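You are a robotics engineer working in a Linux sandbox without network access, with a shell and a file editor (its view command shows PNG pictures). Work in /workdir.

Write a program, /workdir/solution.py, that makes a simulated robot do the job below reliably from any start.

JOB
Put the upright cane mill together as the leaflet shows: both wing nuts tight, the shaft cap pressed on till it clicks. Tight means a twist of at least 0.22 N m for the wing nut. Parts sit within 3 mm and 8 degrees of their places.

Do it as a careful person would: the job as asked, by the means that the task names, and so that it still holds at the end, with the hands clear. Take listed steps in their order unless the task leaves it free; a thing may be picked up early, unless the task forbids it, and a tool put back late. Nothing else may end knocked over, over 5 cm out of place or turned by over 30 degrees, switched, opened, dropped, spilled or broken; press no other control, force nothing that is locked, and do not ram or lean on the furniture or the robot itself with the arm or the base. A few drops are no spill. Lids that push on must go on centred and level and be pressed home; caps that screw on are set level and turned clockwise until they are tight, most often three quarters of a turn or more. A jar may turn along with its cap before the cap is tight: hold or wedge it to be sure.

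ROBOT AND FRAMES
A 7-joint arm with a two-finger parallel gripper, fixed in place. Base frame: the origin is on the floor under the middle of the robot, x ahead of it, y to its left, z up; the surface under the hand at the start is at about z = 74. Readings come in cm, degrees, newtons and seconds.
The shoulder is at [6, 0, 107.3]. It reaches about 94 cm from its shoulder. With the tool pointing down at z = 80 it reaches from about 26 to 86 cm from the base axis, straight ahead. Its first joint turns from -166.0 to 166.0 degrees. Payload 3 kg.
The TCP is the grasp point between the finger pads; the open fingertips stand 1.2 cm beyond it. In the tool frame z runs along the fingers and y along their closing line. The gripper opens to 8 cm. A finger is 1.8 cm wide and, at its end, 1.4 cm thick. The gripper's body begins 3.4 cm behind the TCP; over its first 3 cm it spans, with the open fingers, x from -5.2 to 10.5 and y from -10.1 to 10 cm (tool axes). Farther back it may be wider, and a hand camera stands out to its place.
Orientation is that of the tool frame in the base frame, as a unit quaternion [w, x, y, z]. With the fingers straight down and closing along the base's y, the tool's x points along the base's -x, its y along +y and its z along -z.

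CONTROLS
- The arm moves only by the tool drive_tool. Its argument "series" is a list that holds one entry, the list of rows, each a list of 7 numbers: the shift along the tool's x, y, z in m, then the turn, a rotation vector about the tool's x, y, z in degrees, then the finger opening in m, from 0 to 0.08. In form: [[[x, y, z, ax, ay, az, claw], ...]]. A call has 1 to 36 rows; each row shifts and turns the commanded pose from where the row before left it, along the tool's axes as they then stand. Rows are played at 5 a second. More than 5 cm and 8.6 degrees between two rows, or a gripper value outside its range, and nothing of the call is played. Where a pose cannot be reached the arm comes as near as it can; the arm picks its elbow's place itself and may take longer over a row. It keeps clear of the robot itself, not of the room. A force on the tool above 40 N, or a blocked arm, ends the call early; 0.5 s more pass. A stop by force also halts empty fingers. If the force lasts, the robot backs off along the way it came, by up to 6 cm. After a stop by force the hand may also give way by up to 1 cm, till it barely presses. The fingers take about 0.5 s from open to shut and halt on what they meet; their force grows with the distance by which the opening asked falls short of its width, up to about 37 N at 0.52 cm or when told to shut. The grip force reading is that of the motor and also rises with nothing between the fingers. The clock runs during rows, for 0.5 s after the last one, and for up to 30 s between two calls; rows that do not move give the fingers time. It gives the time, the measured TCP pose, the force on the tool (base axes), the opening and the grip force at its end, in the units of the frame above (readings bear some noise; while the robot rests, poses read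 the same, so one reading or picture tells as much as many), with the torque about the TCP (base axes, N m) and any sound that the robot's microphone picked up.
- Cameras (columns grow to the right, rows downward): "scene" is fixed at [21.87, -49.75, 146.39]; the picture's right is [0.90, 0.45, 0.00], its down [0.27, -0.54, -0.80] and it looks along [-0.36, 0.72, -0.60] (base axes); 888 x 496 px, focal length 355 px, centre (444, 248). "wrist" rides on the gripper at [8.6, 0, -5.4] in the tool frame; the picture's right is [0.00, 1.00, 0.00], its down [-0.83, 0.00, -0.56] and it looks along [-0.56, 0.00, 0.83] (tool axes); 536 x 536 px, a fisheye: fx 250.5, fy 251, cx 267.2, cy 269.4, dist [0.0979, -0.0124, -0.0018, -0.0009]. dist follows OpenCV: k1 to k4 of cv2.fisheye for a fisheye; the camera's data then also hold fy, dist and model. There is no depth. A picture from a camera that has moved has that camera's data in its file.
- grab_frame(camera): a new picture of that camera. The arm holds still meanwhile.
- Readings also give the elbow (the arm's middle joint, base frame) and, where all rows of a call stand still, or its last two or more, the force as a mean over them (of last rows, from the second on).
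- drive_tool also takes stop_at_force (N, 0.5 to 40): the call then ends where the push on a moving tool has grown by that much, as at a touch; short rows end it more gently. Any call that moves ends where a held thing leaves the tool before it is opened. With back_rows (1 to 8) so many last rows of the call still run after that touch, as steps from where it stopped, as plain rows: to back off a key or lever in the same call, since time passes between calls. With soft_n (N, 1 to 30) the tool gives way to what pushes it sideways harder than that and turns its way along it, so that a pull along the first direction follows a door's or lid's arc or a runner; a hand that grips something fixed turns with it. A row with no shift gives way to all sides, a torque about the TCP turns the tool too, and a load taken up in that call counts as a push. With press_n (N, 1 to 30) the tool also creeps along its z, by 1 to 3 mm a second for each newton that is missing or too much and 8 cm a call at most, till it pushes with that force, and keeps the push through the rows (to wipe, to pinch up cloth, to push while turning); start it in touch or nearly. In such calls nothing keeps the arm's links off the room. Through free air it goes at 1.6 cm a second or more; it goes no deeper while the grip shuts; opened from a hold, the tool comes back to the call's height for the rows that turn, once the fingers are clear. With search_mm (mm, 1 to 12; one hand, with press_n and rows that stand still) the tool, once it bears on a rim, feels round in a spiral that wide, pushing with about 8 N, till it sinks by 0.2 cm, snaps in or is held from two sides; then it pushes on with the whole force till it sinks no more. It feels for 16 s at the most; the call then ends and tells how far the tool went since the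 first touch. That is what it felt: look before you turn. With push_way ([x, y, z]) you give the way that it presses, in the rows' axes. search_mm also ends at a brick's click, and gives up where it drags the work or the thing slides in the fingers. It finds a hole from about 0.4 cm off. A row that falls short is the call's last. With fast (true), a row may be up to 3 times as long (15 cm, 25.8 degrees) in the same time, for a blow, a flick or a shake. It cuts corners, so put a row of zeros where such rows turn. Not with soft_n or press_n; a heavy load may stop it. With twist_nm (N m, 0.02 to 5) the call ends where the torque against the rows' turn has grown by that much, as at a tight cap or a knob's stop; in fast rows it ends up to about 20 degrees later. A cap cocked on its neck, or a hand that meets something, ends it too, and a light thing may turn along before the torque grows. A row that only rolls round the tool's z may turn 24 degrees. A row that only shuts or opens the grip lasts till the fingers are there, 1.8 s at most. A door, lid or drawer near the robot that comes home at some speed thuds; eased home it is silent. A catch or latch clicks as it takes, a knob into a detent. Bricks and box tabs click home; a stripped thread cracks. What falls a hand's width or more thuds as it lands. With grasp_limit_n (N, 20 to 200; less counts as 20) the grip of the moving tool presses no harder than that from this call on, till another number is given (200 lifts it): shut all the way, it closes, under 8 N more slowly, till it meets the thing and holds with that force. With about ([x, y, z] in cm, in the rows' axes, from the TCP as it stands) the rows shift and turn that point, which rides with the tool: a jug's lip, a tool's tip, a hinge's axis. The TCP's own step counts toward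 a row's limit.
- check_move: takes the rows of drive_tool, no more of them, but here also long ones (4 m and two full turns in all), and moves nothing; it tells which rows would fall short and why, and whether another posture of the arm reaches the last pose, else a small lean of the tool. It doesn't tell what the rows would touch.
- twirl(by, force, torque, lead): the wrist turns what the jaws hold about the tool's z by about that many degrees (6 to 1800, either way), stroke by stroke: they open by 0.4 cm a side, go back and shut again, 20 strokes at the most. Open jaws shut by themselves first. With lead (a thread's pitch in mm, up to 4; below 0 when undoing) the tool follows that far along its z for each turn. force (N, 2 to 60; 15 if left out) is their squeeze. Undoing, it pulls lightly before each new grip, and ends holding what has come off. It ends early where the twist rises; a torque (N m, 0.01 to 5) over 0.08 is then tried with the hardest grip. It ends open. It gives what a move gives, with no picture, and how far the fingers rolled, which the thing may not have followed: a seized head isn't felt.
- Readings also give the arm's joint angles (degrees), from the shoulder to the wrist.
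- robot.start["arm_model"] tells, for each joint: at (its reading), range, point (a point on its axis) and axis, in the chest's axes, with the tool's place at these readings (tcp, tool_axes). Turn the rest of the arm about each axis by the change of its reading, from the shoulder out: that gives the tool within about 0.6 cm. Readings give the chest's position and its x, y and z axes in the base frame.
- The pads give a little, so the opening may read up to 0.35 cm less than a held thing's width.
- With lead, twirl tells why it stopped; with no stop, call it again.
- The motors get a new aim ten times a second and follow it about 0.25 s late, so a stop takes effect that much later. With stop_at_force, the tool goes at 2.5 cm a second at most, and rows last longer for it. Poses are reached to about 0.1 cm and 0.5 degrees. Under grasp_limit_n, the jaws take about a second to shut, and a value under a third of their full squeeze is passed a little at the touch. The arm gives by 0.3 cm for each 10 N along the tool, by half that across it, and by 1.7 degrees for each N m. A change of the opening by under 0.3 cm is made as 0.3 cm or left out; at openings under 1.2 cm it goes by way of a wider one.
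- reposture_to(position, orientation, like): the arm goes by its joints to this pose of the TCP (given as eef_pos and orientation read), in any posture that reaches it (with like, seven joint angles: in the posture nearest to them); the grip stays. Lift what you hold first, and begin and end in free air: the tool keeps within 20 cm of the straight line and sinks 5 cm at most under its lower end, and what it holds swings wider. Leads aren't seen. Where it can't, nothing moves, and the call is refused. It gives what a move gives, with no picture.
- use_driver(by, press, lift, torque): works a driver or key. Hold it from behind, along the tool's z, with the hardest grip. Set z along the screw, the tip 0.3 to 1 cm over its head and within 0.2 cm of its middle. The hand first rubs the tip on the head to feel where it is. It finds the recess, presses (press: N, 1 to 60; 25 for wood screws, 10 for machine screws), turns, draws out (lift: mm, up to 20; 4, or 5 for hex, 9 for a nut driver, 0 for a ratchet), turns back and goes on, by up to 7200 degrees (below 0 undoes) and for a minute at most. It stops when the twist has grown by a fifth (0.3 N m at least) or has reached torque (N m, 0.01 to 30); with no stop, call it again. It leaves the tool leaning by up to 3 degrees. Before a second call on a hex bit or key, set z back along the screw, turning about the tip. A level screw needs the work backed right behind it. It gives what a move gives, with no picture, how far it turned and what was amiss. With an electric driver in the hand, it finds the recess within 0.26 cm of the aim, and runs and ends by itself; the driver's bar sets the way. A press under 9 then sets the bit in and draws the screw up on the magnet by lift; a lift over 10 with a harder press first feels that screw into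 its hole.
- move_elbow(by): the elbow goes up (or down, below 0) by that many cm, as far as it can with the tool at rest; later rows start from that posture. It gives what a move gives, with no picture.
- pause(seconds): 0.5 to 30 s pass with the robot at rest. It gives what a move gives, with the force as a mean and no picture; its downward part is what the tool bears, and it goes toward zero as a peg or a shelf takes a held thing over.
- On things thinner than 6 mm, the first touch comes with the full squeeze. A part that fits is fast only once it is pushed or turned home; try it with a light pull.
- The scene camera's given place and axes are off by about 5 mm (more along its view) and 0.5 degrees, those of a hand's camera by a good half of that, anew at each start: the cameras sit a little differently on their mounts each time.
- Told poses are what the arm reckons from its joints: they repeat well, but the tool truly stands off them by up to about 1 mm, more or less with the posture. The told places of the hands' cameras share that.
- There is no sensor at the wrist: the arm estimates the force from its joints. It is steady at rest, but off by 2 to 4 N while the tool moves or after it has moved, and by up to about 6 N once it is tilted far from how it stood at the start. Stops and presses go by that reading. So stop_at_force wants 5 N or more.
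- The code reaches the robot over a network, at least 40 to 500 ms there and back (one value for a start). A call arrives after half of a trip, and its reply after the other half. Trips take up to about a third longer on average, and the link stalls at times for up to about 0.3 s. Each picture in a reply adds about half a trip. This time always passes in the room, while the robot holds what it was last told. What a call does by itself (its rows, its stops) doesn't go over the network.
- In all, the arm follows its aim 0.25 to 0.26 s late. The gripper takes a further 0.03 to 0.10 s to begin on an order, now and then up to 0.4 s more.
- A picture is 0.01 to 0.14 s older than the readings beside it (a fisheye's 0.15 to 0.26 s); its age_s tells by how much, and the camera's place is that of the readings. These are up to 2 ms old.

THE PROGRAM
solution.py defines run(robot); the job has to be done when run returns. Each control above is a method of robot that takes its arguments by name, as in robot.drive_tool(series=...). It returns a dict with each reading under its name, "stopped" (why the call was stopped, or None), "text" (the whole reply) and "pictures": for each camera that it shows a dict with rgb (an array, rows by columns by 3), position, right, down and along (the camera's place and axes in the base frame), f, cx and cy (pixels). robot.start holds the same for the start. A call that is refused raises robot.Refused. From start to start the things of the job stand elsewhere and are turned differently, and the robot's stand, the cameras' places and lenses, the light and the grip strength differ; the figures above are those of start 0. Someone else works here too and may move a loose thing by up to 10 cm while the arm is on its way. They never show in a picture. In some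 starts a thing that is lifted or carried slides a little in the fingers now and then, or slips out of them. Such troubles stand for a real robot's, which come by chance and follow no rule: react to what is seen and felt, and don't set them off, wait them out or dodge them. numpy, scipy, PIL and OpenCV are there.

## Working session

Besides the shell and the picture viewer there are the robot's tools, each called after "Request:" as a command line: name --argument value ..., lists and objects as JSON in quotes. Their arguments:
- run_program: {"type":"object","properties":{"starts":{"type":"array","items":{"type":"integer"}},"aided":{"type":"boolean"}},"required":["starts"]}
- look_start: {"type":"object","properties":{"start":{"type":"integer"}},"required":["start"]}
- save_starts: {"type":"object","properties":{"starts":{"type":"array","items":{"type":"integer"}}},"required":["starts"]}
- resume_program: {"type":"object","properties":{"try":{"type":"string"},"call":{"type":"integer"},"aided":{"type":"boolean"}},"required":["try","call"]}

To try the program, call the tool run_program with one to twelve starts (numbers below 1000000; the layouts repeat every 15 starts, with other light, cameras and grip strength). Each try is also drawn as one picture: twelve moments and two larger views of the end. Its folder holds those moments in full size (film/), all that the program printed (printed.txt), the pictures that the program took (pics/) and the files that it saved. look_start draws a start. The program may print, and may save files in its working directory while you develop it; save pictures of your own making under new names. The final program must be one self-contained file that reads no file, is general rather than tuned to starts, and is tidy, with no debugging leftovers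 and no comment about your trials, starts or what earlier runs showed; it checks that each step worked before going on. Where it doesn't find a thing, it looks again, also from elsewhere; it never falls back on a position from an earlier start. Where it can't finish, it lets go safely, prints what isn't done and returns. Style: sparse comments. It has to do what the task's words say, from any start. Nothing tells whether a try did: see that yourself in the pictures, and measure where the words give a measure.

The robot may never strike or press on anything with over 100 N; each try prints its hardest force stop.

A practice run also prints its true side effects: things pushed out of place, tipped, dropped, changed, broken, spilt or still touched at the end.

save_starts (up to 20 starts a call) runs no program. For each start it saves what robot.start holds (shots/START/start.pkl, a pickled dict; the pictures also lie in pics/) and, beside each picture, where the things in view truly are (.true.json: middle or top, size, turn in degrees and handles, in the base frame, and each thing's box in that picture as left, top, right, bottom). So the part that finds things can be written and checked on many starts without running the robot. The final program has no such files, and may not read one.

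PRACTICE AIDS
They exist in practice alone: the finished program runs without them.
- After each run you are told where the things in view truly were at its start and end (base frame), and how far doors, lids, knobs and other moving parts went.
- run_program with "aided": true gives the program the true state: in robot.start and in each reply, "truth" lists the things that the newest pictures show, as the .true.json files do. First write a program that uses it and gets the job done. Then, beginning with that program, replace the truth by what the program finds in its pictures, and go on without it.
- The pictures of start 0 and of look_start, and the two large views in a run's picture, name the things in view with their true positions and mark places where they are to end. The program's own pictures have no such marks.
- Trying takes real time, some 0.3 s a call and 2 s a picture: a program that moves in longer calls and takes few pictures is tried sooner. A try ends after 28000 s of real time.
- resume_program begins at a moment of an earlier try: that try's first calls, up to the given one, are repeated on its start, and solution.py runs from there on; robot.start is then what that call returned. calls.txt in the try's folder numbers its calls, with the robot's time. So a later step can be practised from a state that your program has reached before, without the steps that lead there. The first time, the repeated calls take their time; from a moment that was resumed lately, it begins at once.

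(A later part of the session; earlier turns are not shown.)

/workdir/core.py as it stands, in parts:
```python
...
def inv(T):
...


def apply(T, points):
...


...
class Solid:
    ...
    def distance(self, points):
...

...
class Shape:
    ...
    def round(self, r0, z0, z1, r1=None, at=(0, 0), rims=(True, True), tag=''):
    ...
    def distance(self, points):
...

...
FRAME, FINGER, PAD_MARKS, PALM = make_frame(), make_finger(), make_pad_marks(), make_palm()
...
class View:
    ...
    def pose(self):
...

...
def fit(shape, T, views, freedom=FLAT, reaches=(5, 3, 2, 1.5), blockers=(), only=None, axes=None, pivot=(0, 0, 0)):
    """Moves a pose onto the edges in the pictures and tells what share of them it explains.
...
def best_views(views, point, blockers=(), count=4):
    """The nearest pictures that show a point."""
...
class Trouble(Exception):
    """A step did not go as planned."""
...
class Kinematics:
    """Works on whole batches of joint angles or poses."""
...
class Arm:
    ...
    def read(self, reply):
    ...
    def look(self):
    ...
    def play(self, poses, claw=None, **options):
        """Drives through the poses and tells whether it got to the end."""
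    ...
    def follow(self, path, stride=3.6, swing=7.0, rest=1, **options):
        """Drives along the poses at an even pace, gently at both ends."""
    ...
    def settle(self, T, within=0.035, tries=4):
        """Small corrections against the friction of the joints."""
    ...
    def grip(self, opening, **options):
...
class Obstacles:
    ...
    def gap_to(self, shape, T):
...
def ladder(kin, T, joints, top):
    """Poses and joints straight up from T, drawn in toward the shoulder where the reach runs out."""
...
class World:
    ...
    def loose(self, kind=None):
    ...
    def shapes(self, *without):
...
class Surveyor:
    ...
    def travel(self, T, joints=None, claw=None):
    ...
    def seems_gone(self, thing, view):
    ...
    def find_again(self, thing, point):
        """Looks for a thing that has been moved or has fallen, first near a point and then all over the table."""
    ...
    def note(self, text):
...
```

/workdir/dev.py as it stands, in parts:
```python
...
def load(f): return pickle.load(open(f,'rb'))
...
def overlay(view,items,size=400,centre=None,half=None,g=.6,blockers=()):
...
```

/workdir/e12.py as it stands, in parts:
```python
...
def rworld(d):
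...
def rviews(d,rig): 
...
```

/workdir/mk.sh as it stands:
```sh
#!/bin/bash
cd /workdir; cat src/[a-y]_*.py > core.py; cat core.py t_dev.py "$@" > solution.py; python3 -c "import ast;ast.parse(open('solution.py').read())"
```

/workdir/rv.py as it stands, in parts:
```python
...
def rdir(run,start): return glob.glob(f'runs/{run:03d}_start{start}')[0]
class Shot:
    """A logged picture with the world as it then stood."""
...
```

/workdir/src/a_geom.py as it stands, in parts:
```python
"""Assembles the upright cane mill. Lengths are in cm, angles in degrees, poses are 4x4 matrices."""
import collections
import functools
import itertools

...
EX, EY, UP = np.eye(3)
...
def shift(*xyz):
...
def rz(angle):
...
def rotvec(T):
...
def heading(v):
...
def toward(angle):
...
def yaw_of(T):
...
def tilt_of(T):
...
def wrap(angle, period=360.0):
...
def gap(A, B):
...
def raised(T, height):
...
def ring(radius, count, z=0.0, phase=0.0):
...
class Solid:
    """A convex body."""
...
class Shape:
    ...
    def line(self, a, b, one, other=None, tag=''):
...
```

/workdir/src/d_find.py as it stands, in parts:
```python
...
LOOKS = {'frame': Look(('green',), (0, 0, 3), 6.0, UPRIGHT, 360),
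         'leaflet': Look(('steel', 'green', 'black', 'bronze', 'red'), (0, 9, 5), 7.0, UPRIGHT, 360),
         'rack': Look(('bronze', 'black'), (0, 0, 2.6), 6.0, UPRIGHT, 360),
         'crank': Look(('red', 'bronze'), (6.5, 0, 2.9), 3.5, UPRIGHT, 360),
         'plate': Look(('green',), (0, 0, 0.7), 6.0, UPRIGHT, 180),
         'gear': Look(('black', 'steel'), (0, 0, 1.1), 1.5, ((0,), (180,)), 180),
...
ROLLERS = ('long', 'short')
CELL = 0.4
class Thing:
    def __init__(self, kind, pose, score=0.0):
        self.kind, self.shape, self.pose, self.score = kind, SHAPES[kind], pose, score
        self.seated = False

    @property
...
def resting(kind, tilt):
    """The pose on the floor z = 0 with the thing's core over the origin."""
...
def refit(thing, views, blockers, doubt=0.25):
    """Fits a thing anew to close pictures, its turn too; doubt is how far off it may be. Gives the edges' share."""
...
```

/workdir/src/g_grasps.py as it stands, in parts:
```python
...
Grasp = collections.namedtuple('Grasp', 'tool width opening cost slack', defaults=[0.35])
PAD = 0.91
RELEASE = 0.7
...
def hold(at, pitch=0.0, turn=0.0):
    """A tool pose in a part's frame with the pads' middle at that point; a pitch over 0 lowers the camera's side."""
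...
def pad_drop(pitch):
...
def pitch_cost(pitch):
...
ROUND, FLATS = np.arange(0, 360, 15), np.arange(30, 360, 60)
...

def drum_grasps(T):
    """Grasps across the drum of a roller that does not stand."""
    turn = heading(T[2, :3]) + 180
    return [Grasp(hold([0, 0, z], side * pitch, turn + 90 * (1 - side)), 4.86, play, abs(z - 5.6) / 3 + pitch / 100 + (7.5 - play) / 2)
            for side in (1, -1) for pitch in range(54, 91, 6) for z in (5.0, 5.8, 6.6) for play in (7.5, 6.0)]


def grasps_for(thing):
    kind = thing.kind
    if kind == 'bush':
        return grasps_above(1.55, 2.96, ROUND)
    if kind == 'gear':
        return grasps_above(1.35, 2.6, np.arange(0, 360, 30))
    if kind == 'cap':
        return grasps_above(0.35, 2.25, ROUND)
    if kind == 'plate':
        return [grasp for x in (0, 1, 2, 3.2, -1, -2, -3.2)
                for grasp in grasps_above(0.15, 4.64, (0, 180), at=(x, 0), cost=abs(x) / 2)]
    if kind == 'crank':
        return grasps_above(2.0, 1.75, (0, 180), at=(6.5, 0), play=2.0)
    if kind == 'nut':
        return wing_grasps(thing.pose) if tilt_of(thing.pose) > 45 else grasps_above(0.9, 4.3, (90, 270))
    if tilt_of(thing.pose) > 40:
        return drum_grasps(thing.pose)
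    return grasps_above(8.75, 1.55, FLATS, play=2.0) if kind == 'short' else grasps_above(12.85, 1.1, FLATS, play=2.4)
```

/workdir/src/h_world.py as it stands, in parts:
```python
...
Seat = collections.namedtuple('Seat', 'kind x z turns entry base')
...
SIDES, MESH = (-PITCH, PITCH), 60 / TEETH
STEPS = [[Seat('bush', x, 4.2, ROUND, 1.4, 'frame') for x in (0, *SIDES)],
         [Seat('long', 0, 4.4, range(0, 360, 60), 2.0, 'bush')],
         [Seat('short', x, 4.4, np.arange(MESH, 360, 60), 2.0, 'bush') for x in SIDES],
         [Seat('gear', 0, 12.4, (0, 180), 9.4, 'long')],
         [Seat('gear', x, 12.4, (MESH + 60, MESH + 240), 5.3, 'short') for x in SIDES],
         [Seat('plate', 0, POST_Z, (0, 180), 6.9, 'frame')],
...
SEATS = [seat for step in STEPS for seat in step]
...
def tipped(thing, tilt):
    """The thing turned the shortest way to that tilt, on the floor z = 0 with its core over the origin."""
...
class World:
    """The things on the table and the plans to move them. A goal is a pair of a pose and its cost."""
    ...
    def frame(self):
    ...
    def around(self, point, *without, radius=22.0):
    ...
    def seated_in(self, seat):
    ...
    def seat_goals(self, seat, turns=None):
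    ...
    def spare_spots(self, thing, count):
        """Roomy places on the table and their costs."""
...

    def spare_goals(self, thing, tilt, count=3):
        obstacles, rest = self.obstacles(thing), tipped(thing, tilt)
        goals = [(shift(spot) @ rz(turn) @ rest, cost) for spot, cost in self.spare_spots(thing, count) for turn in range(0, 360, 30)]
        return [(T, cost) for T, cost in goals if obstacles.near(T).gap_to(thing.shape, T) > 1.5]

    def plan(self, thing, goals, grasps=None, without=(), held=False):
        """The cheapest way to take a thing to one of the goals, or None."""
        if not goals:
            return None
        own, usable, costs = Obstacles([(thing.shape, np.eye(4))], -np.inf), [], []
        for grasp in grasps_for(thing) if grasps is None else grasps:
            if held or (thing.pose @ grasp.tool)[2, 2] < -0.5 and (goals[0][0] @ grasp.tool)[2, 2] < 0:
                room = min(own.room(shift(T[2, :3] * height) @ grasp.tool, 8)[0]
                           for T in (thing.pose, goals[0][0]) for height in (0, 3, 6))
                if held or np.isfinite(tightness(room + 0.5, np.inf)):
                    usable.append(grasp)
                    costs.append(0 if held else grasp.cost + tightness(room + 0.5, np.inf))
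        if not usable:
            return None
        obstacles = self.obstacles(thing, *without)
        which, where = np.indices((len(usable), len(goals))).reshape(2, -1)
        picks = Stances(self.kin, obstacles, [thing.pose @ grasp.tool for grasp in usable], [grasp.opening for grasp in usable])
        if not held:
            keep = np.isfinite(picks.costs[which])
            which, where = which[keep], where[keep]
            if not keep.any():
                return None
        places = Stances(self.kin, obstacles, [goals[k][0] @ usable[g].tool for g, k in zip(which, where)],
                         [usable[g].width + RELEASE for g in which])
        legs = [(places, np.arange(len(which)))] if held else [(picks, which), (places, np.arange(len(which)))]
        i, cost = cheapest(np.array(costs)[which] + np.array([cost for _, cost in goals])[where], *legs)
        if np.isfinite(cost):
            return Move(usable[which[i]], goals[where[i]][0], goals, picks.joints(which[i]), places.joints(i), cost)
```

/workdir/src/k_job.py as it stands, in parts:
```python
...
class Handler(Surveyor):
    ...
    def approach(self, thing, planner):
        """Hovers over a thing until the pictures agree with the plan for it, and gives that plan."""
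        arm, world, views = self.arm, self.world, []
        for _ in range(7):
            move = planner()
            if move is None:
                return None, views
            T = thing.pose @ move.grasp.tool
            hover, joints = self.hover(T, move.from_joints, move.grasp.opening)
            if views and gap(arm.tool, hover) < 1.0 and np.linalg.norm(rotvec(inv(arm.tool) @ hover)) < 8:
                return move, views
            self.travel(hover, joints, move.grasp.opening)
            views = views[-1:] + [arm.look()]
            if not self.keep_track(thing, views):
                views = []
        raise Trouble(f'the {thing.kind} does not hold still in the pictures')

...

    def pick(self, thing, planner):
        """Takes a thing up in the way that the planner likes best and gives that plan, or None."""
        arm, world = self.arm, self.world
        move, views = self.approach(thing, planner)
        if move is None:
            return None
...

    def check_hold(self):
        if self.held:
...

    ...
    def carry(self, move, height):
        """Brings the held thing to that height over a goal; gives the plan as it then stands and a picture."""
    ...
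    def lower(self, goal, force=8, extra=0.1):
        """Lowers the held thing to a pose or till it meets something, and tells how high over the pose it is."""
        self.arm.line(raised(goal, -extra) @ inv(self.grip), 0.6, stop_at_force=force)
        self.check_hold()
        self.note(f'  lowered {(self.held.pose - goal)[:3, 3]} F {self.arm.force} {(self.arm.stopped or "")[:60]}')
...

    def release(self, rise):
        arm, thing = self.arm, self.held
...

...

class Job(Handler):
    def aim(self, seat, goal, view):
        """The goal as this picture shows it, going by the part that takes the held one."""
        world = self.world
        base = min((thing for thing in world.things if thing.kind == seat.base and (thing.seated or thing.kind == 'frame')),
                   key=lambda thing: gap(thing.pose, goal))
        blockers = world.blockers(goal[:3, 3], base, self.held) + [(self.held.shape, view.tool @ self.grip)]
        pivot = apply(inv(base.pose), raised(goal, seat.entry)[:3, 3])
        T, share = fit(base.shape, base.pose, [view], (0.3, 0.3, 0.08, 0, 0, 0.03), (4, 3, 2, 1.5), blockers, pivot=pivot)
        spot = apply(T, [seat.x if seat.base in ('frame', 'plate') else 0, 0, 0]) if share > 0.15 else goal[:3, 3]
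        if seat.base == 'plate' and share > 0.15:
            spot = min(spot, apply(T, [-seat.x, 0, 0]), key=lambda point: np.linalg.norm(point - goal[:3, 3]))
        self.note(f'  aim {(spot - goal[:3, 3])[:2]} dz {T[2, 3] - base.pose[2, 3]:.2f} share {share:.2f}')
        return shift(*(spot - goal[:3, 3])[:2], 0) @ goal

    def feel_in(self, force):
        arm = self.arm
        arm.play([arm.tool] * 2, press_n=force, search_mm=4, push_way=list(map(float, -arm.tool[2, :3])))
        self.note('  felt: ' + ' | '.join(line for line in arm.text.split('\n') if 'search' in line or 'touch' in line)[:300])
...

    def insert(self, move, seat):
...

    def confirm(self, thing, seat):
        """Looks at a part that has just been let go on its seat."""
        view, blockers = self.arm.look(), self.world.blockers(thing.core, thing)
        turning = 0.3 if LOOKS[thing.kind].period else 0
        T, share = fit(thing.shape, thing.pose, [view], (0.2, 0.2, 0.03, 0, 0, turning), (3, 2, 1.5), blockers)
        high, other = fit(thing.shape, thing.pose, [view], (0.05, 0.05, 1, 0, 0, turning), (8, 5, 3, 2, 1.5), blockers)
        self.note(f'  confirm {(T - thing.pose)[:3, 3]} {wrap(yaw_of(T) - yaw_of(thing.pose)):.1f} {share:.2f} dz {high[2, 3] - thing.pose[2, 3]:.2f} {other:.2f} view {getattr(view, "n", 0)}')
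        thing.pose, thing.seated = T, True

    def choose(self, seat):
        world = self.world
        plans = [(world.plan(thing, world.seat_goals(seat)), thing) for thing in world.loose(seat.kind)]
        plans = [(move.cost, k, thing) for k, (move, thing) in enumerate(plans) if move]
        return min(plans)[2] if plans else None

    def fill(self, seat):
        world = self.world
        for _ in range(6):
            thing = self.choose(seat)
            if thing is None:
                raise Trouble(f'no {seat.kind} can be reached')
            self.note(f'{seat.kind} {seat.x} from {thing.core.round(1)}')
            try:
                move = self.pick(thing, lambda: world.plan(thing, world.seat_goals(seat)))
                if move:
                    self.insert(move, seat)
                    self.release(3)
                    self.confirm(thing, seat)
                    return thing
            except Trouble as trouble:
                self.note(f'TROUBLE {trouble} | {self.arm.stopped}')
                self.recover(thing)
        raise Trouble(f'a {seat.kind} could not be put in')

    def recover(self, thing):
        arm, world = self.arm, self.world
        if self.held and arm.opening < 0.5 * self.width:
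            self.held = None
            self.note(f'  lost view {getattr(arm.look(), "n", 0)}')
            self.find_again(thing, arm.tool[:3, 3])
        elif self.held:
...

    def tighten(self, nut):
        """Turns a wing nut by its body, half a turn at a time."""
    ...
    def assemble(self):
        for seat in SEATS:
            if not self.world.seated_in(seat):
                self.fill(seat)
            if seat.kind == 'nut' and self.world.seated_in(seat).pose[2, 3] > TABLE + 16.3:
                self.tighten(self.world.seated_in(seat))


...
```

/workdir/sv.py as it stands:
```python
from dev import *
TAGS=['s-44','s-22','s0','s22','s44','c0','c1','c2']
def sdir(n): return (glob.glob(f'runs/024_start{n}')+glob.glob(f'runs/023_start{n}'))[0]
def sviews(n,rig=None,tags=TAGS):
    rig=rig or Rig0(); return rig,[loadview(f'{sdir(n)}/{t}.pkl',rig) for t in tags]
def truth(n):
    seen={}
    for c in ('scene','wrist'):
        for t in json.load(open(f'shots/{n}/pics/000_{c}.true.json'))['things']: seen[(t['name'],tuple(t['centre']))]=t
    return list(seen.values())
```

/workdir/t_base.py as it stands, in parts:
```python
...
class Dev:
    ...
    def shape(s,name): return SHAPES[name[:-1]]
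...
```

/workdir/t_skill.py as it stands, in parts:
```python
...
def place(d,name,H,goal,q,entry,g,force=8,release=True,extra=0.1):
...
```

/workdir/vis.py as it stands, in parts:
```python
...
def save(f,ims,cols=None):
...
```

```bash
cd /workdir && cut -c1-200 runs/028_start24/log.txt; python3 -c "
from rv import *
s=Shot(rdir(27,24),93); print(s.kin.limits.T, s.kin.home)
print(load('shots/0/start.pkl')['arm_model']['range'])"
```

```text
 609     travel [   6.   68.   35.   48.  -36.   51. -178.] for [  22.   63.    1.   49.    3.   47. -191.] off 0.06 0.2 
 609   seen short moved [0.12 0.01 0.  ] turn [0.06 0.   0.34] share 0.44 colour 0.57
 609   plan cost 1.2 tilt 20>20 [  22.   70.    2.   46.    2.   44. -192.]
 613   close [-0.05  0.05  0.  ] [0. 0. 0.] 0.37
 616   grip 1.56 for 1.55 off [0.04 0.05 0.03]
 617 [   7.    72.4   34.5   45.7  -35.4   49.2 -179.3] -> [ 7.31 36.8   0.24 86.67 19.15 67.16 53.89]
 620 0 [   8.   64.   36.   42.  -32.   60. -181.] 0.07 0.1 chest axes: [[1.0, 0.0, -0.0001], [0.0, 1.0, -0.0001], [0.0001, 0.0001, 1.0]]
 622 4 [   6.   56.   37.   43.  -29.   67. -176.] 0.06 0.4 chest axes: [[1.0, 0.0, -0.0001], [0.0, 1.0, 0.0], [0.0001, 0.0, 1.0]]
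 623 8 [   5.   54.   35.   46.  -25.   69. -151.] 0.04 0.4 chest axes: [[1.0, 0.0, -0.0001], [0.0, 1.0, -0.0001], [0.0001, 0.0001, 1.0]]
 625 12 [   2.   52.   36.   49.  -24.   71. -128.] 0.03 0.4 chest axes: [[1.0, -0.0001, -0.0001], [0.0001, 1.0, 0.0], [0.0001, 0.0, 1.0]]
 627 16 [   1.   49.   33.   53.  -19.   72. -104.] 0.05 0.2 chest axes: [[1.0, 0.0, -0.0001], [0.0, 1.0, 0.0001], [0.0001, -0.0001, 1.0]]
 629 20 [  0.  47.  30.  56. -14.  73. -81.] 0.05 0.1 chest axes: [[1.0, 0.0, -0.0001], [0.0, 1.0, 0.0], [0.0001, 0.0, 1.0]]
 631 24 [ -1.  44.  27.  60.  -9.  74. -58.] 0.11 0.4 chest axes: [[1.0, 0.0, -0.0001], [0.0, 1.0, -0.0001], [0.0001, 0.0001, 1.0]]
 632 28 [ -1.  41.  23.  63.  -4.  76. -35.] 0.05 0.3 chest axes: [[1.0, 0.0, -0.0002], [0.0, 1.0, 0.0], [0.0002, 0.0, 1.0]]
 634 32 [ -1.  38.  20.  66.   0.  77. -12.] 0.07 0.1 chest axes: [[1.0, 0.0, -0.0001], [0.0, 1.0, 0.0], [0.0001, 0.0, 1.0]]
 636 36 [-0. 36. 16. 69.  5. 79. 10.] 0.05 0.1 chest axes: [[1.0, 0.0, -0.0001], [0.0, 1.0, 0.0], [0.0001, 0.0, 1.0]]
 638 40 [-0. 33. 13. 73.  9. 81. 32.] 0.07 0.4 chest axes: [[1.0, 0.0, 0.0001], [0.0, 1.0, 0.0], [-0.0001, 0.0, 1.0]]
 640 44 [ 1. 31.  9. 75. 13. 83. 55.] 0.08 0.2 chest axes: [[1.0, 0.0, -0.0001], [0.0, 1.0, 0.0], [0.0001, 0.0, 1.0]]
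 641 48 [ 1. 33.  8. 85. 14. 72. 58.] 0.09 0.8 chest axes: [[1.0, 0.0, -0.0001], [0.0, 1.0, 0.0], [0.0001, 0.0, 1.0]]
 643 52 [-1. 36.  9. 86. 14. 67. 57.] 1.80 1.2 chest axes: [[1.0, 0.0, 0.0005], [0.0, 1.0, 0.0004], [-0.0005, -0.0004, 1.0]]
[[-164.  -99. -164.    6. -164.  -33. -209.]
 [ 164.   99.  164.  174.  164.  179.  119.]] [  0.55 -35.45  -0.62 147.11  -0.26  68.39   0.11]
[[-164.0, 164.0], [-99.0, 99.0], [-164.0, 164.0], [6.0, 174.0], [-164.0, 164.0], [-33.0, 179.0], [-209.0, 119.0]]
```

```bash
cd /workdir && rm -f v/a.png; python3 - <<'EOF'
from e12 import *
ims=[]
for d,ns,kind,k in (('runs/026_start7',(17,18,19,20),'bush',None),('runs/026_start14',(21,22),'plate',None),('runs/026_start8',None,'nut',None)):
    n,w,rig,W=rworld(d); vs=rviews(d,rig)
    def near(t): return min(o.shape.distance(apply(inv(o.pose),apply(t.pose,t.shape.points))).min() for o in w.things if o is not t)
    t=min(w.loose(kind),key=near); print(n,kind,(inv(w.frame)@np.r_[t.core,1]).round(1),near(t))
    for v in best_views(vs,t.core,w.shapes(t))[:2]:
        ims.append(overlay(v,[(t.shape,t.pose)],400,centre=t.core,half=(1500 if kind!='plate' else 3500)/np.linalg.norm(v.eye-t.core),g=.6))
save('v/a.png',ims,3)
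EOF
```

```text
7 bush [ 4.  -6.3  1.3  1. ] -0.17539029915241144
14 plate [-23.4 -20.9   0.7   1. ] 1.3736639984903007
8 nut [3.9 6.8 0.7 1. ] -0.4084858705057002
```

View /workdir/v/a.png

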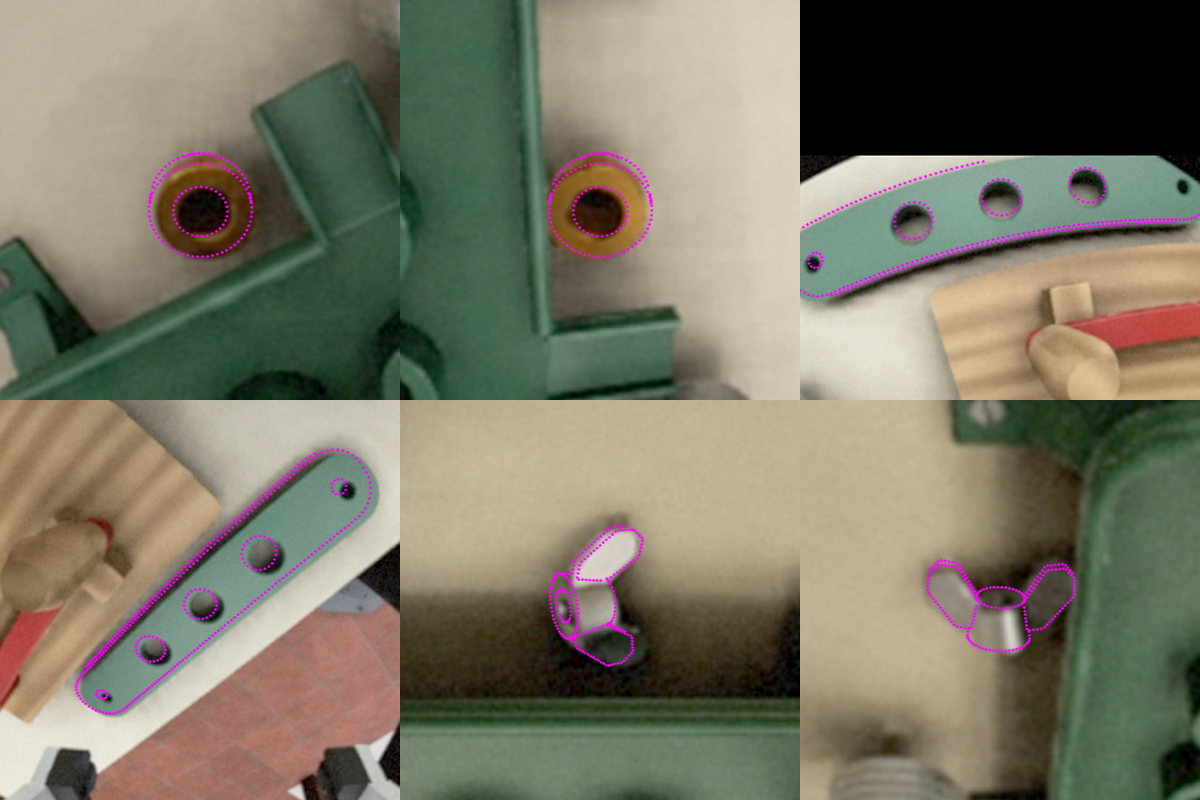

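```bash
cd /workdir && python3 - <<'EOF'
s=open('src/g_grasps.py').read()
old=s[s.index('def drum_grasps'):s.index('def grasps_for')]
s=s.replace(old,'''def lying_grasps(thing):
    """Grasps across the drum or the shaft of a roller that does not stand."""
    turn = heading(thing.pose[2, :3]) + 180
    places = [(z, 4.86, opening, range(54, 127, 6), abs(z - 5.6) / 3 + (7.5 - opening) / 2)
              for z in (5.0, 5.8, 6.6) for opening in (7.5, 6.0)]
    if thing.kind == 'short':
        places.append((9.3, 1.67, 3.4, range(30, 61, 6), 0.3))
    return [Grasp(hold([0, 0, z], side * pitch, turn + 90 * (1 - side)), width, opening, cost + pitch / 100)
            for z, width, opening, pitches, cost in places for pitch in pitches for side in (1, -1)]


def pinches(thing):
    """Rough grasps from all sides, good enough to move a small thing on the table."""
    points, grasps = apply(thing.pose, thing.shape.points), []
    for turn in ROUND:
        along, across, _ = apply(rz(-turn), points - thing.core).T
        across = across[np.abs(along) < PAD]
        middle = thing.core + toward(turn + 90) * (across.max() + across.min()) / 2
        for pitch in (0, 15, 30, -15, -30, -45):
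            tool = hold([*middle[:2], points[:, 2].min() + 0.15 + pad_drop(pitch)], pitch, turn)
            width = np.ptp(across)
            grasps.append(Grasp(inv(thing.pose) @ tool, width, width + 1.0, 0.5 + pitch_cost(pitch) / 2 + width / 5, width - 0.8))
    return grasps


def presses(thing):
    """Poses in which the shut fingertips rest on top of a thing."""
    points = apply(thing.pose, thing.shape.points)
    top = points[points[:, 2] > points[:, 2].max() - 0.15].mean(0)
    if thing.kind == 'plate':
        top += 2.55 * thing.pose[:3, 0]
    grasps = []
    for turn, pitch, aside in itertools.product(ROUND, (0, 15, -15, 30, -30), (0, 0.4, -0.4)):
        tool = hold([0, 0, 0], pitch, turn)
        edge = apply(tool, [0.92 * np.sign(pitch) if pitch else aside, 0, 1.22])
        if not (pitch and aside):
            grasps.append(Grasp(inv(thing.pose) @ shift(top - edge) @ tool, 0.0, 0.0, 0.5 * abs(aside) + 2 * pitch_cost(pitch)))
    return grasps


''').replace("return drum_grasps(thing.pose)","return lying_grasps(thing)")
open('src/g_grasps.py','w').write(s)

s=open('src/h_world.py').read()
s=s.replace("[Seat('short', x, 4.4, np.arange(MESH, 360, 60), 2.0, 'bush')","[Seat('short', x, 4.4, np.arange(MESH, 360, 60), 5.9, 'bush')")
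old=s[s.index('    def spare_goals'):s.index('    def plan(')]
s=s.replace(old,'''    def spare_places(self, thing, tilt, count):
        """Pairs of a pose on the table for tipped(thing, tilt) and its cost."""
        obstacles, rest = self.obstacles(thing), tipped(thing, tilt)
        places = [(shift(spot) @ rz(turn), cost) for spot, cost in self.spare_spots(thing, count) for turn in range(0, 360, 30)]
        return [(T, cost) for T, cost in places if obstacles.near(T).gap_to(thing.shape, T @ rest) > 1.5]

    def later(self, seat):
        """The work place as it will be when the turn of a seat has come."""
        world = copy.copy(self)
        world.things = list(self.things)
        for other in SEATS[:SEATS.index(seat)]:
            if not self.seated_in(other):
                ghost = Thing(other.kind, self.seat_goals(other)[0][0])
                ghost.seated = True
                world.things = [thing for thing in world.things if thing.seated or thing.kind != other.kind or other.kind == seat.kind]
                world.things.append(ghost)
        return world

''')
s+='''
    def to_seat(self, thing, seat, without=()):
        lying = thing.kind in ROLLERS and tilt_of(thing.pose) > 40
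        return self.plan(thing, self.seat_goals(seat, ROUND if lying else None), without=without)

    def onward_cost(self, thing, pose, seat):
        move = self.later(seat).to_seat(Thing(thing.kind, pose), seat, (thing,))
        return move.cost if move else np.inf

    def fetcher(self, thing, seat):
        """A planner that takes a thing to a spare place from where it can go on to its seat."""
        lying = thing.kind in ROLLERS and tilt_of(thing.pose) > 40
        tilt = 90 if lying else LOOKS[thing.kind].tilts[0][0]
        places, known = [], {}
        for T, cost in self.spare_places(thing, tilt, 2):
            key = (T if tilt or thing.kind in ('plate', 'crank') else T[:, 3]).tobytes()
            if key not in known:
                known[key] = self.onward_cost(thing, T @ tipped(thing, tilt), seat)
            if np.isfinite(known[key]):
                places.append((T, cost + known[key]))

        def planner():
            rest = tipped(thing, tilt)
            return self.plan(thing, [(T @ rest, cost) for T, cost in places],
                             grasps_for(thing) + (pinches(thing) if thing.kind == 'nut' else []))
        return planner

    def dragger(self, thing):
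        """A planner that slides a thing over the table to where it has more room."""
        def planner():
            others, goals = self.obstacles(thing).near(thing.pose), []
            taken, points = cKDTree(others.points[:, :2]), apply(thing.pose, thing.shape.points)
            edge = ndimage.distance_transform_edt(np.pad(self.on_table, 1))[1:-1, 1:-1] * CELL
            inner, tight = cKDTree(self.cells[edge > 3.5][:, :2]), min(others.gap_to(thing.shape, thing.pose), 0.3)
            for way in ring(1, 16):
                for length in range(1, 11):
                    T, core = shift(way * length) @ thing.pose, thing.core + way * length
                    if others.gap_to(thing.shape, T) < tight - 0.05 or inner.query(core[:2])[0] > CELL:
                        break
                    middle = points[np.linalg.norm(points - thing.core, axis=1) < 3.5] + way * length
                    room, reach = taken.query(middle[:, :2])[0].min(), np.linalg.norm((core - self.kin.shoulder)[:2])
                    goals.append((T, max(0, 6 - room) + length / 6 + max(0, reach - 75) / 3))
            return self.plan(thing, sorted(goals, key=lambda goal: goal[1])[:8], presses(thing))
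        return planner
'''
open('src/h_world.py','w').write(s)
s=open('src/a_geom.py').read()
s=s.replace("import collections\n","import collections\nimport copy\n")
open('src/a_geom.py','w').write(s)

s=open('src/k_job.py').read()
old=s[s.index('    def pick(self'):s.index('    def check_hold')]
s=s.replace(old,'''    def reach(self, thing, planner):
        """Brings the fingers to a thing in the way that the planner likes best, and gives that plan."""
        arm, world = self.arm, self.world
        move, views = self.approach(thing, planner)
        self.note(f'  plan cost {move.cost:.1f} tilt {180 - tilt_of(thing.pose @ move.grasp.tool):.0f}>{180 - tilt_of(move.goal @ move.grasp.tool):.0f} {move.from_joints.round()}')
        hover, grasp = arm.tool, move.grasp
        T = thing.pose @ grasp.tool
        arm.line(raised(T, max(hover[2, 3] - T[2, 3] - 0.5, 1.2)), 2, claw=grasp.opening)
        self.gently(raised(T, 1.2), rest=1)
        view = arm.look()
        turning = 0.3 if LOOKS[thing.kind].period and thing.kind not in ROLLERS else 0
        lean = 0 if thing.level else 0.2
        seen, share = fit(thing.shape, thing.pose, views + [view], (0.5, 0.5, lean, lean, lean, turning), (4, 3, 2, 1.5),
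                          world.blockers(thing.core, thing), pivot=LOOKS[thing.kind].core)
        self.note(f'  close {(seen - thing.pose)[:3, 3]} {rotvec(seen @ inv(thing.pose))} {share:.2f} view {getattr(view, "n", 0)}')
        if self.seems_gone(thing, view):
            raise Trouble(f'the {thing.kind} is no longer there')
        thing.pose = seen
        arm.settle(raised(seen @ grasp.tool, 1.2), 0.05)
        self.gently(raised(seen @ grasp.tool, 0 if grasp.width else 0.2))
        return move

    def pick(self, thing, planner):
        arm, move = self.arm, self.reach(thing, planner)
        grasp = move.grasp
        arm.grip(0)
        off = inv(arm.tool) @ thing.pose @ grasp.tool
        self.note(f'  grip {arm.opening} for {grasp.width:.2f} off {off[:3, 3]}')
        if not grasp.width - grasp.slack <= arm.opening <= grasp.width + 0.35:
            arm.grip(grasp.opening)
            raise Trouble(f'the fingers missed the {thing.kind}')
        self.grip = shift(0, -off[1, 3], 0) @ inv(arm.tool) @ thing.pose
        self.held, self.width = thing, arm.opening
        thing.seated = False
        arm.line(raised(arm.tool, 2.5), 1.5, stop_at_force=25)
        self.check_hold()
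        return move

    def drag(self, thing, planner):
        arm, move = self.arm, self.reach(thing, planner)
        way = (move.goal - thing.pose)[:3, 3]
        count = int(np.linalg.norm(way) / 0.5)
        pressing = dict(press_n=20 if thing.kind == 'plate' else 9, push_way=self.downward())
        arm.play([arm.tool] * 6, **pressing)
        self.note(f'  pressed {arm.tool[:3, 3]} F {arm.force} way {way}')
        arm.play([shift(way * (k + 1) / count) @ arm.tool for k in range(count)], **pressing)
        self.note(f'  dragged {arm.tool[:3, 3]} F {arm.force} {arm.stopped}')
        self.rise(4)
        self.find_again(thing, thing.core + way / 2)

    def downward(self):
        return [float(x) for x in -self.arm.tool[2, :3]]

    def descend(self, T, force, **options):
        """Goes down to a pose; a stop by force counts as a touch only if it comes again at once."""
        for _ in range(4):
            before = self.arm.tool
            if self.arm.line(T, stop_at_force=force, **options) or before[2, 3] - self.arm.tool[2, 3] < 0.12:
                break
            self.check_hold()

    def gently(self, T, **options):
        self.descend(T, 9, stride=1.5, **options)
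        if self.arm.tool[2, 3] - T[2, 3] > 0.3:
            raise Trouble('the hand met something on its way down')

    def rise(self, height):
        arm = self.arm
        arm.follow([T for T, _ in ladder(self.kin, arm.tool, arm.joints, arm.tool[2, 3] + height + 2.9)], stride=2.0)

''')
s=s.replace('''            if move is None:
                return None, views
            T = thing.pose @ move.grasp.tool
            hover''','''            if move is None:
                raise Trouble(f'there is no way to get at the {thing.kind}')
            T = thing.pose @ move.grasp.tool
            hover''')
s=s.replace('''        self.arm.line(raised(goal, -extra) @ inv(self.grip), 0.6, stop_at_force=force)
''','''        self.descend(raised(goal, -extra) @ inv(self.grip), force, stride=0.6)
''')
old=s[s.index('    def release(self'):s.index('class Job')]
s=s.replace(old,'''    def release(self):
        arm, thing = self.arm, self.held
        arm.grip(min(8.0, self.width + RELEASE + 0.1))
        self.held = None
        self.rise(max(apply(thing.pose, thing.shape.points)[:, 2].max() + 2 - arm.tool[2, 3], 3))

    def put_down(self, move):
        thing, rough = self.held, move.grasp.slack > 0.5
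        if rough:
            self.travel(raised(move.goal, 2.0) @ inv(self.grip), move.to_joints)
        else:
            move, _ = self.carry(move, 2.0)
        self.lower(move.goal, 7, 0.1)
        thing.pose = shift(*(thing.pose - move.goal)[:2, 3], 0) @ move.goal
        self.release()
        if rough:
            self.find_again(thing, thing.core)


''')
s=s.replace("push_way=list(map(float, -arm.tool[2, :3])))","push_way=self.downward())")
old=s[s.index('    def aim(self'):s.index('    def feel_in')]
s=s.replace(old,'''    def aim(self, seat, goal, view):
        """The goal as this picture shows it, going by the part that takes the held one or else by the frame."""
        world = self.world
        bases = [thing for thing in world.things if thing.kind == seat.base and thing.seated]
        for base in sorted(bases, key=lambda thing: gap(thing.pose, goal))[:1] + world.things[:1]:
            blockers = world.blockers(goal[:3, 3], base, self.held) + [(self.held.shape, view.tool @ self.grip)]
            local = apply(inv(base.pose), goal[:3, 3])
            T, share = fit(base.shape, base.pose, [view], (0.3, 0.3, 0.08, 0, 0, 0.03), (4, 3, 2, 1.5), blockers, pivot=local)
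            if share > 0.2:
                spot = apply(T, [np.copysign(seat.x, local[0]) if base.kind in ('frame', 'plate') else 0, 0, 0])
                self.note(f'  aim {base.kind} {(spot - goal[:3, 3])[:2]} dz {T[2, 3] - base.pose[2, 3]:.2f} share {share:.2f}')
                return shift(*(spot - goal[:3, 3])[:2], 0) @ goal
        return goal

''')
old=s[s.index('    def confirm(self'):s.index('    def tighten')]
s=s.replace(old,'''    def confirm(self, thing, seat):
        """Looks at a part that has just been let go on its seat."""
        view, blockers = self.arm.look(), self.world.blockers(thing.core, thing)
        turning = 0.3 if LOOKS[thing.kind].period else 0
        T, share = fit(thing.shape, thing.pose, [view], (0.2, 0.2, 0.03, 0, 0, turning), (3, 2, 1.5), blockers)
        high, other = fit(thing.shape, thing.pose, [view], (0.05, 0.05, 1, 0, 0, turning), (8, 5, 3, 2, 1.5), blockers)
        self.note(f'  confirm {(T - thing.pose)[:3, 3]} {wrap(yaw_of(T) - yaw_of(thing.pose)):.1f} {share:.2f} dz {high[2, 3] - thing.pose[2, 3]:.2f} {other:.2f} view {getattr(view, "n", 0)}')
        thing.pose, thing.seated = T, True

    def ways_to_free(self, thing, seat):
        """Yields (cost, action, planner) for ever rougher ways to bring a thing to a better place."""
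        for penalty, action, planner in ((1.5, self.fetch, lambda: self.world.fetcher(thing, seat)),
                                         (5.0, self.drag, lambda: self.world.dragger(thing))):
            if action == self.fetch or thing.kind not in ROLLERS + ('crank',):
                planner = planner()
                move = planner()
                if move:
                    yield penalty + move.cost, action, planner

    def fetch(self, thing, planner):
        self.put_down(self.pick(thing, planner))

    def mount(self, thing, planner, seat):
        hexagon_known = thing.kind not in ROLLERS or tilt_of(thing.pose) < 40
        self.insert(self.pick(thing, planner), seat)
        self.release()
        self.confirm(thing, seat)
        if not hexagon_known or thing.kind in ROLLERS and self.width > (1.7 if thing.kind == 'short' else 1.2):
            thing.seated = False

    def next_action(self, seat):
        """The (cost, thing, action, planner) that brings a seat nearest to being filled, or None."""
        world, options = self.world, []
        things = world.loose(seat.kind)
        things = [thing for thing in things if gap(thing.pose, world.seat_goals(seat)[0][0]) < 1] or things
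        for thing in things:
            planner = functools.partial(world.to_seat, thing, seat)
            move = planner()
            if move:
                options.append((move.cost - self.near_mill(thing) + 2 * thing.failures, thing, functools.partial(self.mount, seat=seat), planner))
        for thing in things:
            if min((option[0] for option in options), default=np.inf) > 5:
                options += [(cost + thing.failures, thing, *way) for cost, *way in self.ways_to_free(thing, seat)]
        for thing in things if not options else ():
            for other in world.around(thing.core, thing, radius=16):
                if other in world.loose() and world.to_seat(thing, seat, (other,)):
                    last = [later for later in SEATS if later.kind == other.kind][-1]
                    options += [(cost, other, *way) for cost, *way in self.ways_to_free(other, last)]
        return min(options, key=lambda option: option[0], default=None)

    def near_mill(self, thing):
        return thing.kind not in ROLLERS and FRAME.distance(apply(inv(self.world.frame), thing.core)) < 12

    def attempt(self, thing, action, planner):
        self.note(f'{getattr(action, "func", action).__name__} {thing.kind} from {thing.core.round(1)}')
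        try:
            action(thing, planner)
        except Trouble as trouble:
            self.note(f'TROUBLE {trouble} | {self.arm.stopped}')
            thing.failures += 1
            self.recover(thing)

    def fill(self, seat):
        world = self.world
        for _ in range(10):
            if world.seated_in(seat):
                return
            if not world.loose(seat.kind):
                self.find_again(Thing(seat.kind, world.frame), world.frame[:3, 3])
            option = self.next_action(seat)
            if option is None:
                raise Trouble(f'no {seat.kind} can be reached')
            self.attempt(*option[1:])
        raise Trouble(f'a {seat.kind} could not be put in')

    def make_room(self):
        """Moves aside the parts that the hand could not get at once the mill stands taller."""
        world = self.world
        for thing in filter(self.near_mill, world.loose()):
            seat = [seat for seat in SEATS if seat.kind == thing.kind][-1]
            for _ in range(3):
                cost = world.onward_cost(thing, thing.pose, seat)
                way = min(self.ways_to_free(thing, seat), key=lambda way: way[0], default=None) if cost > 5 else None
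                if way is None or way[0] > cost:
                    break
                self.attempt(thing, *way[1:])

    def recover(self, thing):
        arm, world = self.arm, self.world
        if self.held and arm.opening < 0.5 * self.width:
            self.held = None
            self.note(f'  lost view {getattr(arm.look(), "n", 0)}')
            self.find_again(thing, arm.tool[:3, 3])
        elif self.held:
            grasp, tilt = Grasp(inv(self.grip), self.width, self.width + RELEASE, 0), LOOKS[thing.kind].tilts[0][0]
            goals = [(T @ tipped(thing, tilt), cost) for T, cost in world.spare_places(thing, tilt, 3)]
            move = world.plan(thing, goals, [grasp], held=True)
            if move is None:
                raise Trouble(f'there is no place to put the {thing.kind} down')
            self.put_down(move)
        else:
            self.rise(6)

''')
s=s.replace('''            if not self.world.seated_in(seat):
                self.fill(seat)
''','''            if seat.kind in ('long', 'plate') or seat == STEPS[3][0]:
                self.make_room()
            self.fill(seat)
''')
open('src/k_job.py','w').write(s)
s=open('src/d_find.py').read()
s=s.replace("        self.seated = False\n","        self.seated, self.failures = False, 0\n")
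open('src/d_find.py','w').write(s)
EOF
./mk.sh; cat > e10.py <<'EOF'
from sv import *
import sys,time
def world(n):
    w=World(Kinematics(load(f'shots/{n}/start.pkl'))); found,mount,out=load(f'v/found{n}.pkl')
    w.things=[Thing(k,T) for k,T in found]
    az=heading(w.frame[:3,3]-[6,0,0]); xs,ys=np.arange(-75,75,CELL),np.arange(18,98,CELL)
    w.cells=apply(shift(6,0,74)@rz(az-90),np.stack(np.broadcast_arrays(xs[None],ys[:,None],0.),-1))
    w.on_table=Solid(np.vstack([out-UP*9,out+UP*9])).distance(w.cells)<0
    nuts=[t for t in truth(n) if 'nut' in t['name']]
    for t,u in zip(w.loose('nut'),nuts): t.pose=shift(*u['centre'][:2],74)@rz(u['yaw'])@resting('nut',117)
    for t in w.loose('cap'): t.pose=shift(*t.core[:2],74)
    if n in (3,13,14):
        from e12 import rworld,rviews
        d=glob.glob(f'runs/02[56]_start{n}')[0]; _,w2,rig,W=rworld(d); vs=rviews(d,rig); t=w2.loose('long')[0]
        for doubt in (.8,.4): refit(t,best_views(vs,t.core,w2.shapes(t),7),w2.shapes(t),doubt)
        w.loose('long')[0].pose=t.pose
    return w
class Sim(Job):
    def __init__(s,w): s.world,s.kin,s.log=w,w.kin,[]
    def attempt(s,thing,action,planner):
        name=getattr(action,'func',action).__name__; m=planner(); A=thing.pose@m.grasp.tool; B=m.goal@m.grasp.tool
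        if name!='mount' or m.cost>3.5 or tilt_of(thing.pose)>5 and thing.kind!='nut':
            s.log.append('%s %s %.1f(%.0f>%.0f%s)'%(name[0].upper(),thing.kind,m.cost,180-tilt_of(A),180-tilt_of(B),' pinch' if m.grasp.slack>.5 else ''))
        thing.seated=name=='mount' and not(thing.kind in ROLLERS and tilt_of(thing.pose)>40); thing.pose=m.goal
    def tighten(s,n): pass
if __name__=='__main__':
  for n in map(int,sys.argv[1:]):
    s=Sim(world(n)); t0=time.time()
    try: s.assemble()
    except Trouble as e: s.log.append('FAIL '+str(e))
    print(n,'t%.0f'%(time.time()-t0),' | '.join(s.log),flush=True)
EOF
./both.sh e10.py
```

```text
0 t45 F nut 4.4(0>0 pinch)
1 t71 F long 5.5(6>6) | M long 1.6(36>54)
2 t36 F gear 1.6(0>0) | F nut 3.4(0>0) | FAIL no long can be reached
3 t45 M long 0.2(14>0) | F nut 2.3(0>0)
4 t45 F nut 4.3(0>0 pinch)
5 t48 F nut 2.6(20>20)
6 t48 F cap 1.5(0>0) | F nut 3.9(0>0 pinch) | M gear 3.6(40>40)
7 t105 D bush 7.7(0>0) | F nut 3.5(15>15 pinch) | F short 4.0(6>6) | M short 1.2(36>54)
8 t55 D nut 3.2(0>0) | F nut 3.6(15>15 pinch) | M plate 3.7(20>20)
9 t43 F nut 2.3(0>0)
10 t89 F short 4.2(6>6) | M short 1.7(36>54)
11 t44 F nut 3.6(30>30 pinch)
12 t50 F nut 3.5(15>15 pinch) | F nut 2.2(0>0)
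13 t47 F nut 2.9(0>0 pinch) | M long 1.6(8>66)
14 t53 D plate 2.4(0>0) | F nut 3.2(0>0) | M long 0.8(7>20) | M plate 3.8(10>10)
```

```bash
cd /workdir && ls && wc -l src/*.py
```

```text
both.sh
build.sh
core.py
dev.py
e1.py
e10.py
e11.py
e12.py
e13.py
e14.py
e15.py
e16.py
e17.py
e2.py
e3.py
e4.py
e5.py
e6.py
e7.py
e8.py
e9.py
lib0.py
mk.sh
mount0.pkl
pics
res.py
runs
rv.py
shots
solution.py
src
start0
sv.py
t1.py
t10.py
t2.py
t3.py
t4.py
t5.py
t6.py
t7.py
t8.py
t9.py
t_base.py
t_dev.py
t_nut.py
t_skill.py
tab.py
v
vis.py
   236 src/a_geom.py
   185 src/b_shapes.py
   244 src/c_vision.py
   277 src/d_find.py
   177 src/e_arm.py
   148 src/f_plan.py
   102 src/g_grasps.py
   179 src/h_world.py
   195 src/j_look.py
   386 src/k_job.py
  2129 total
```

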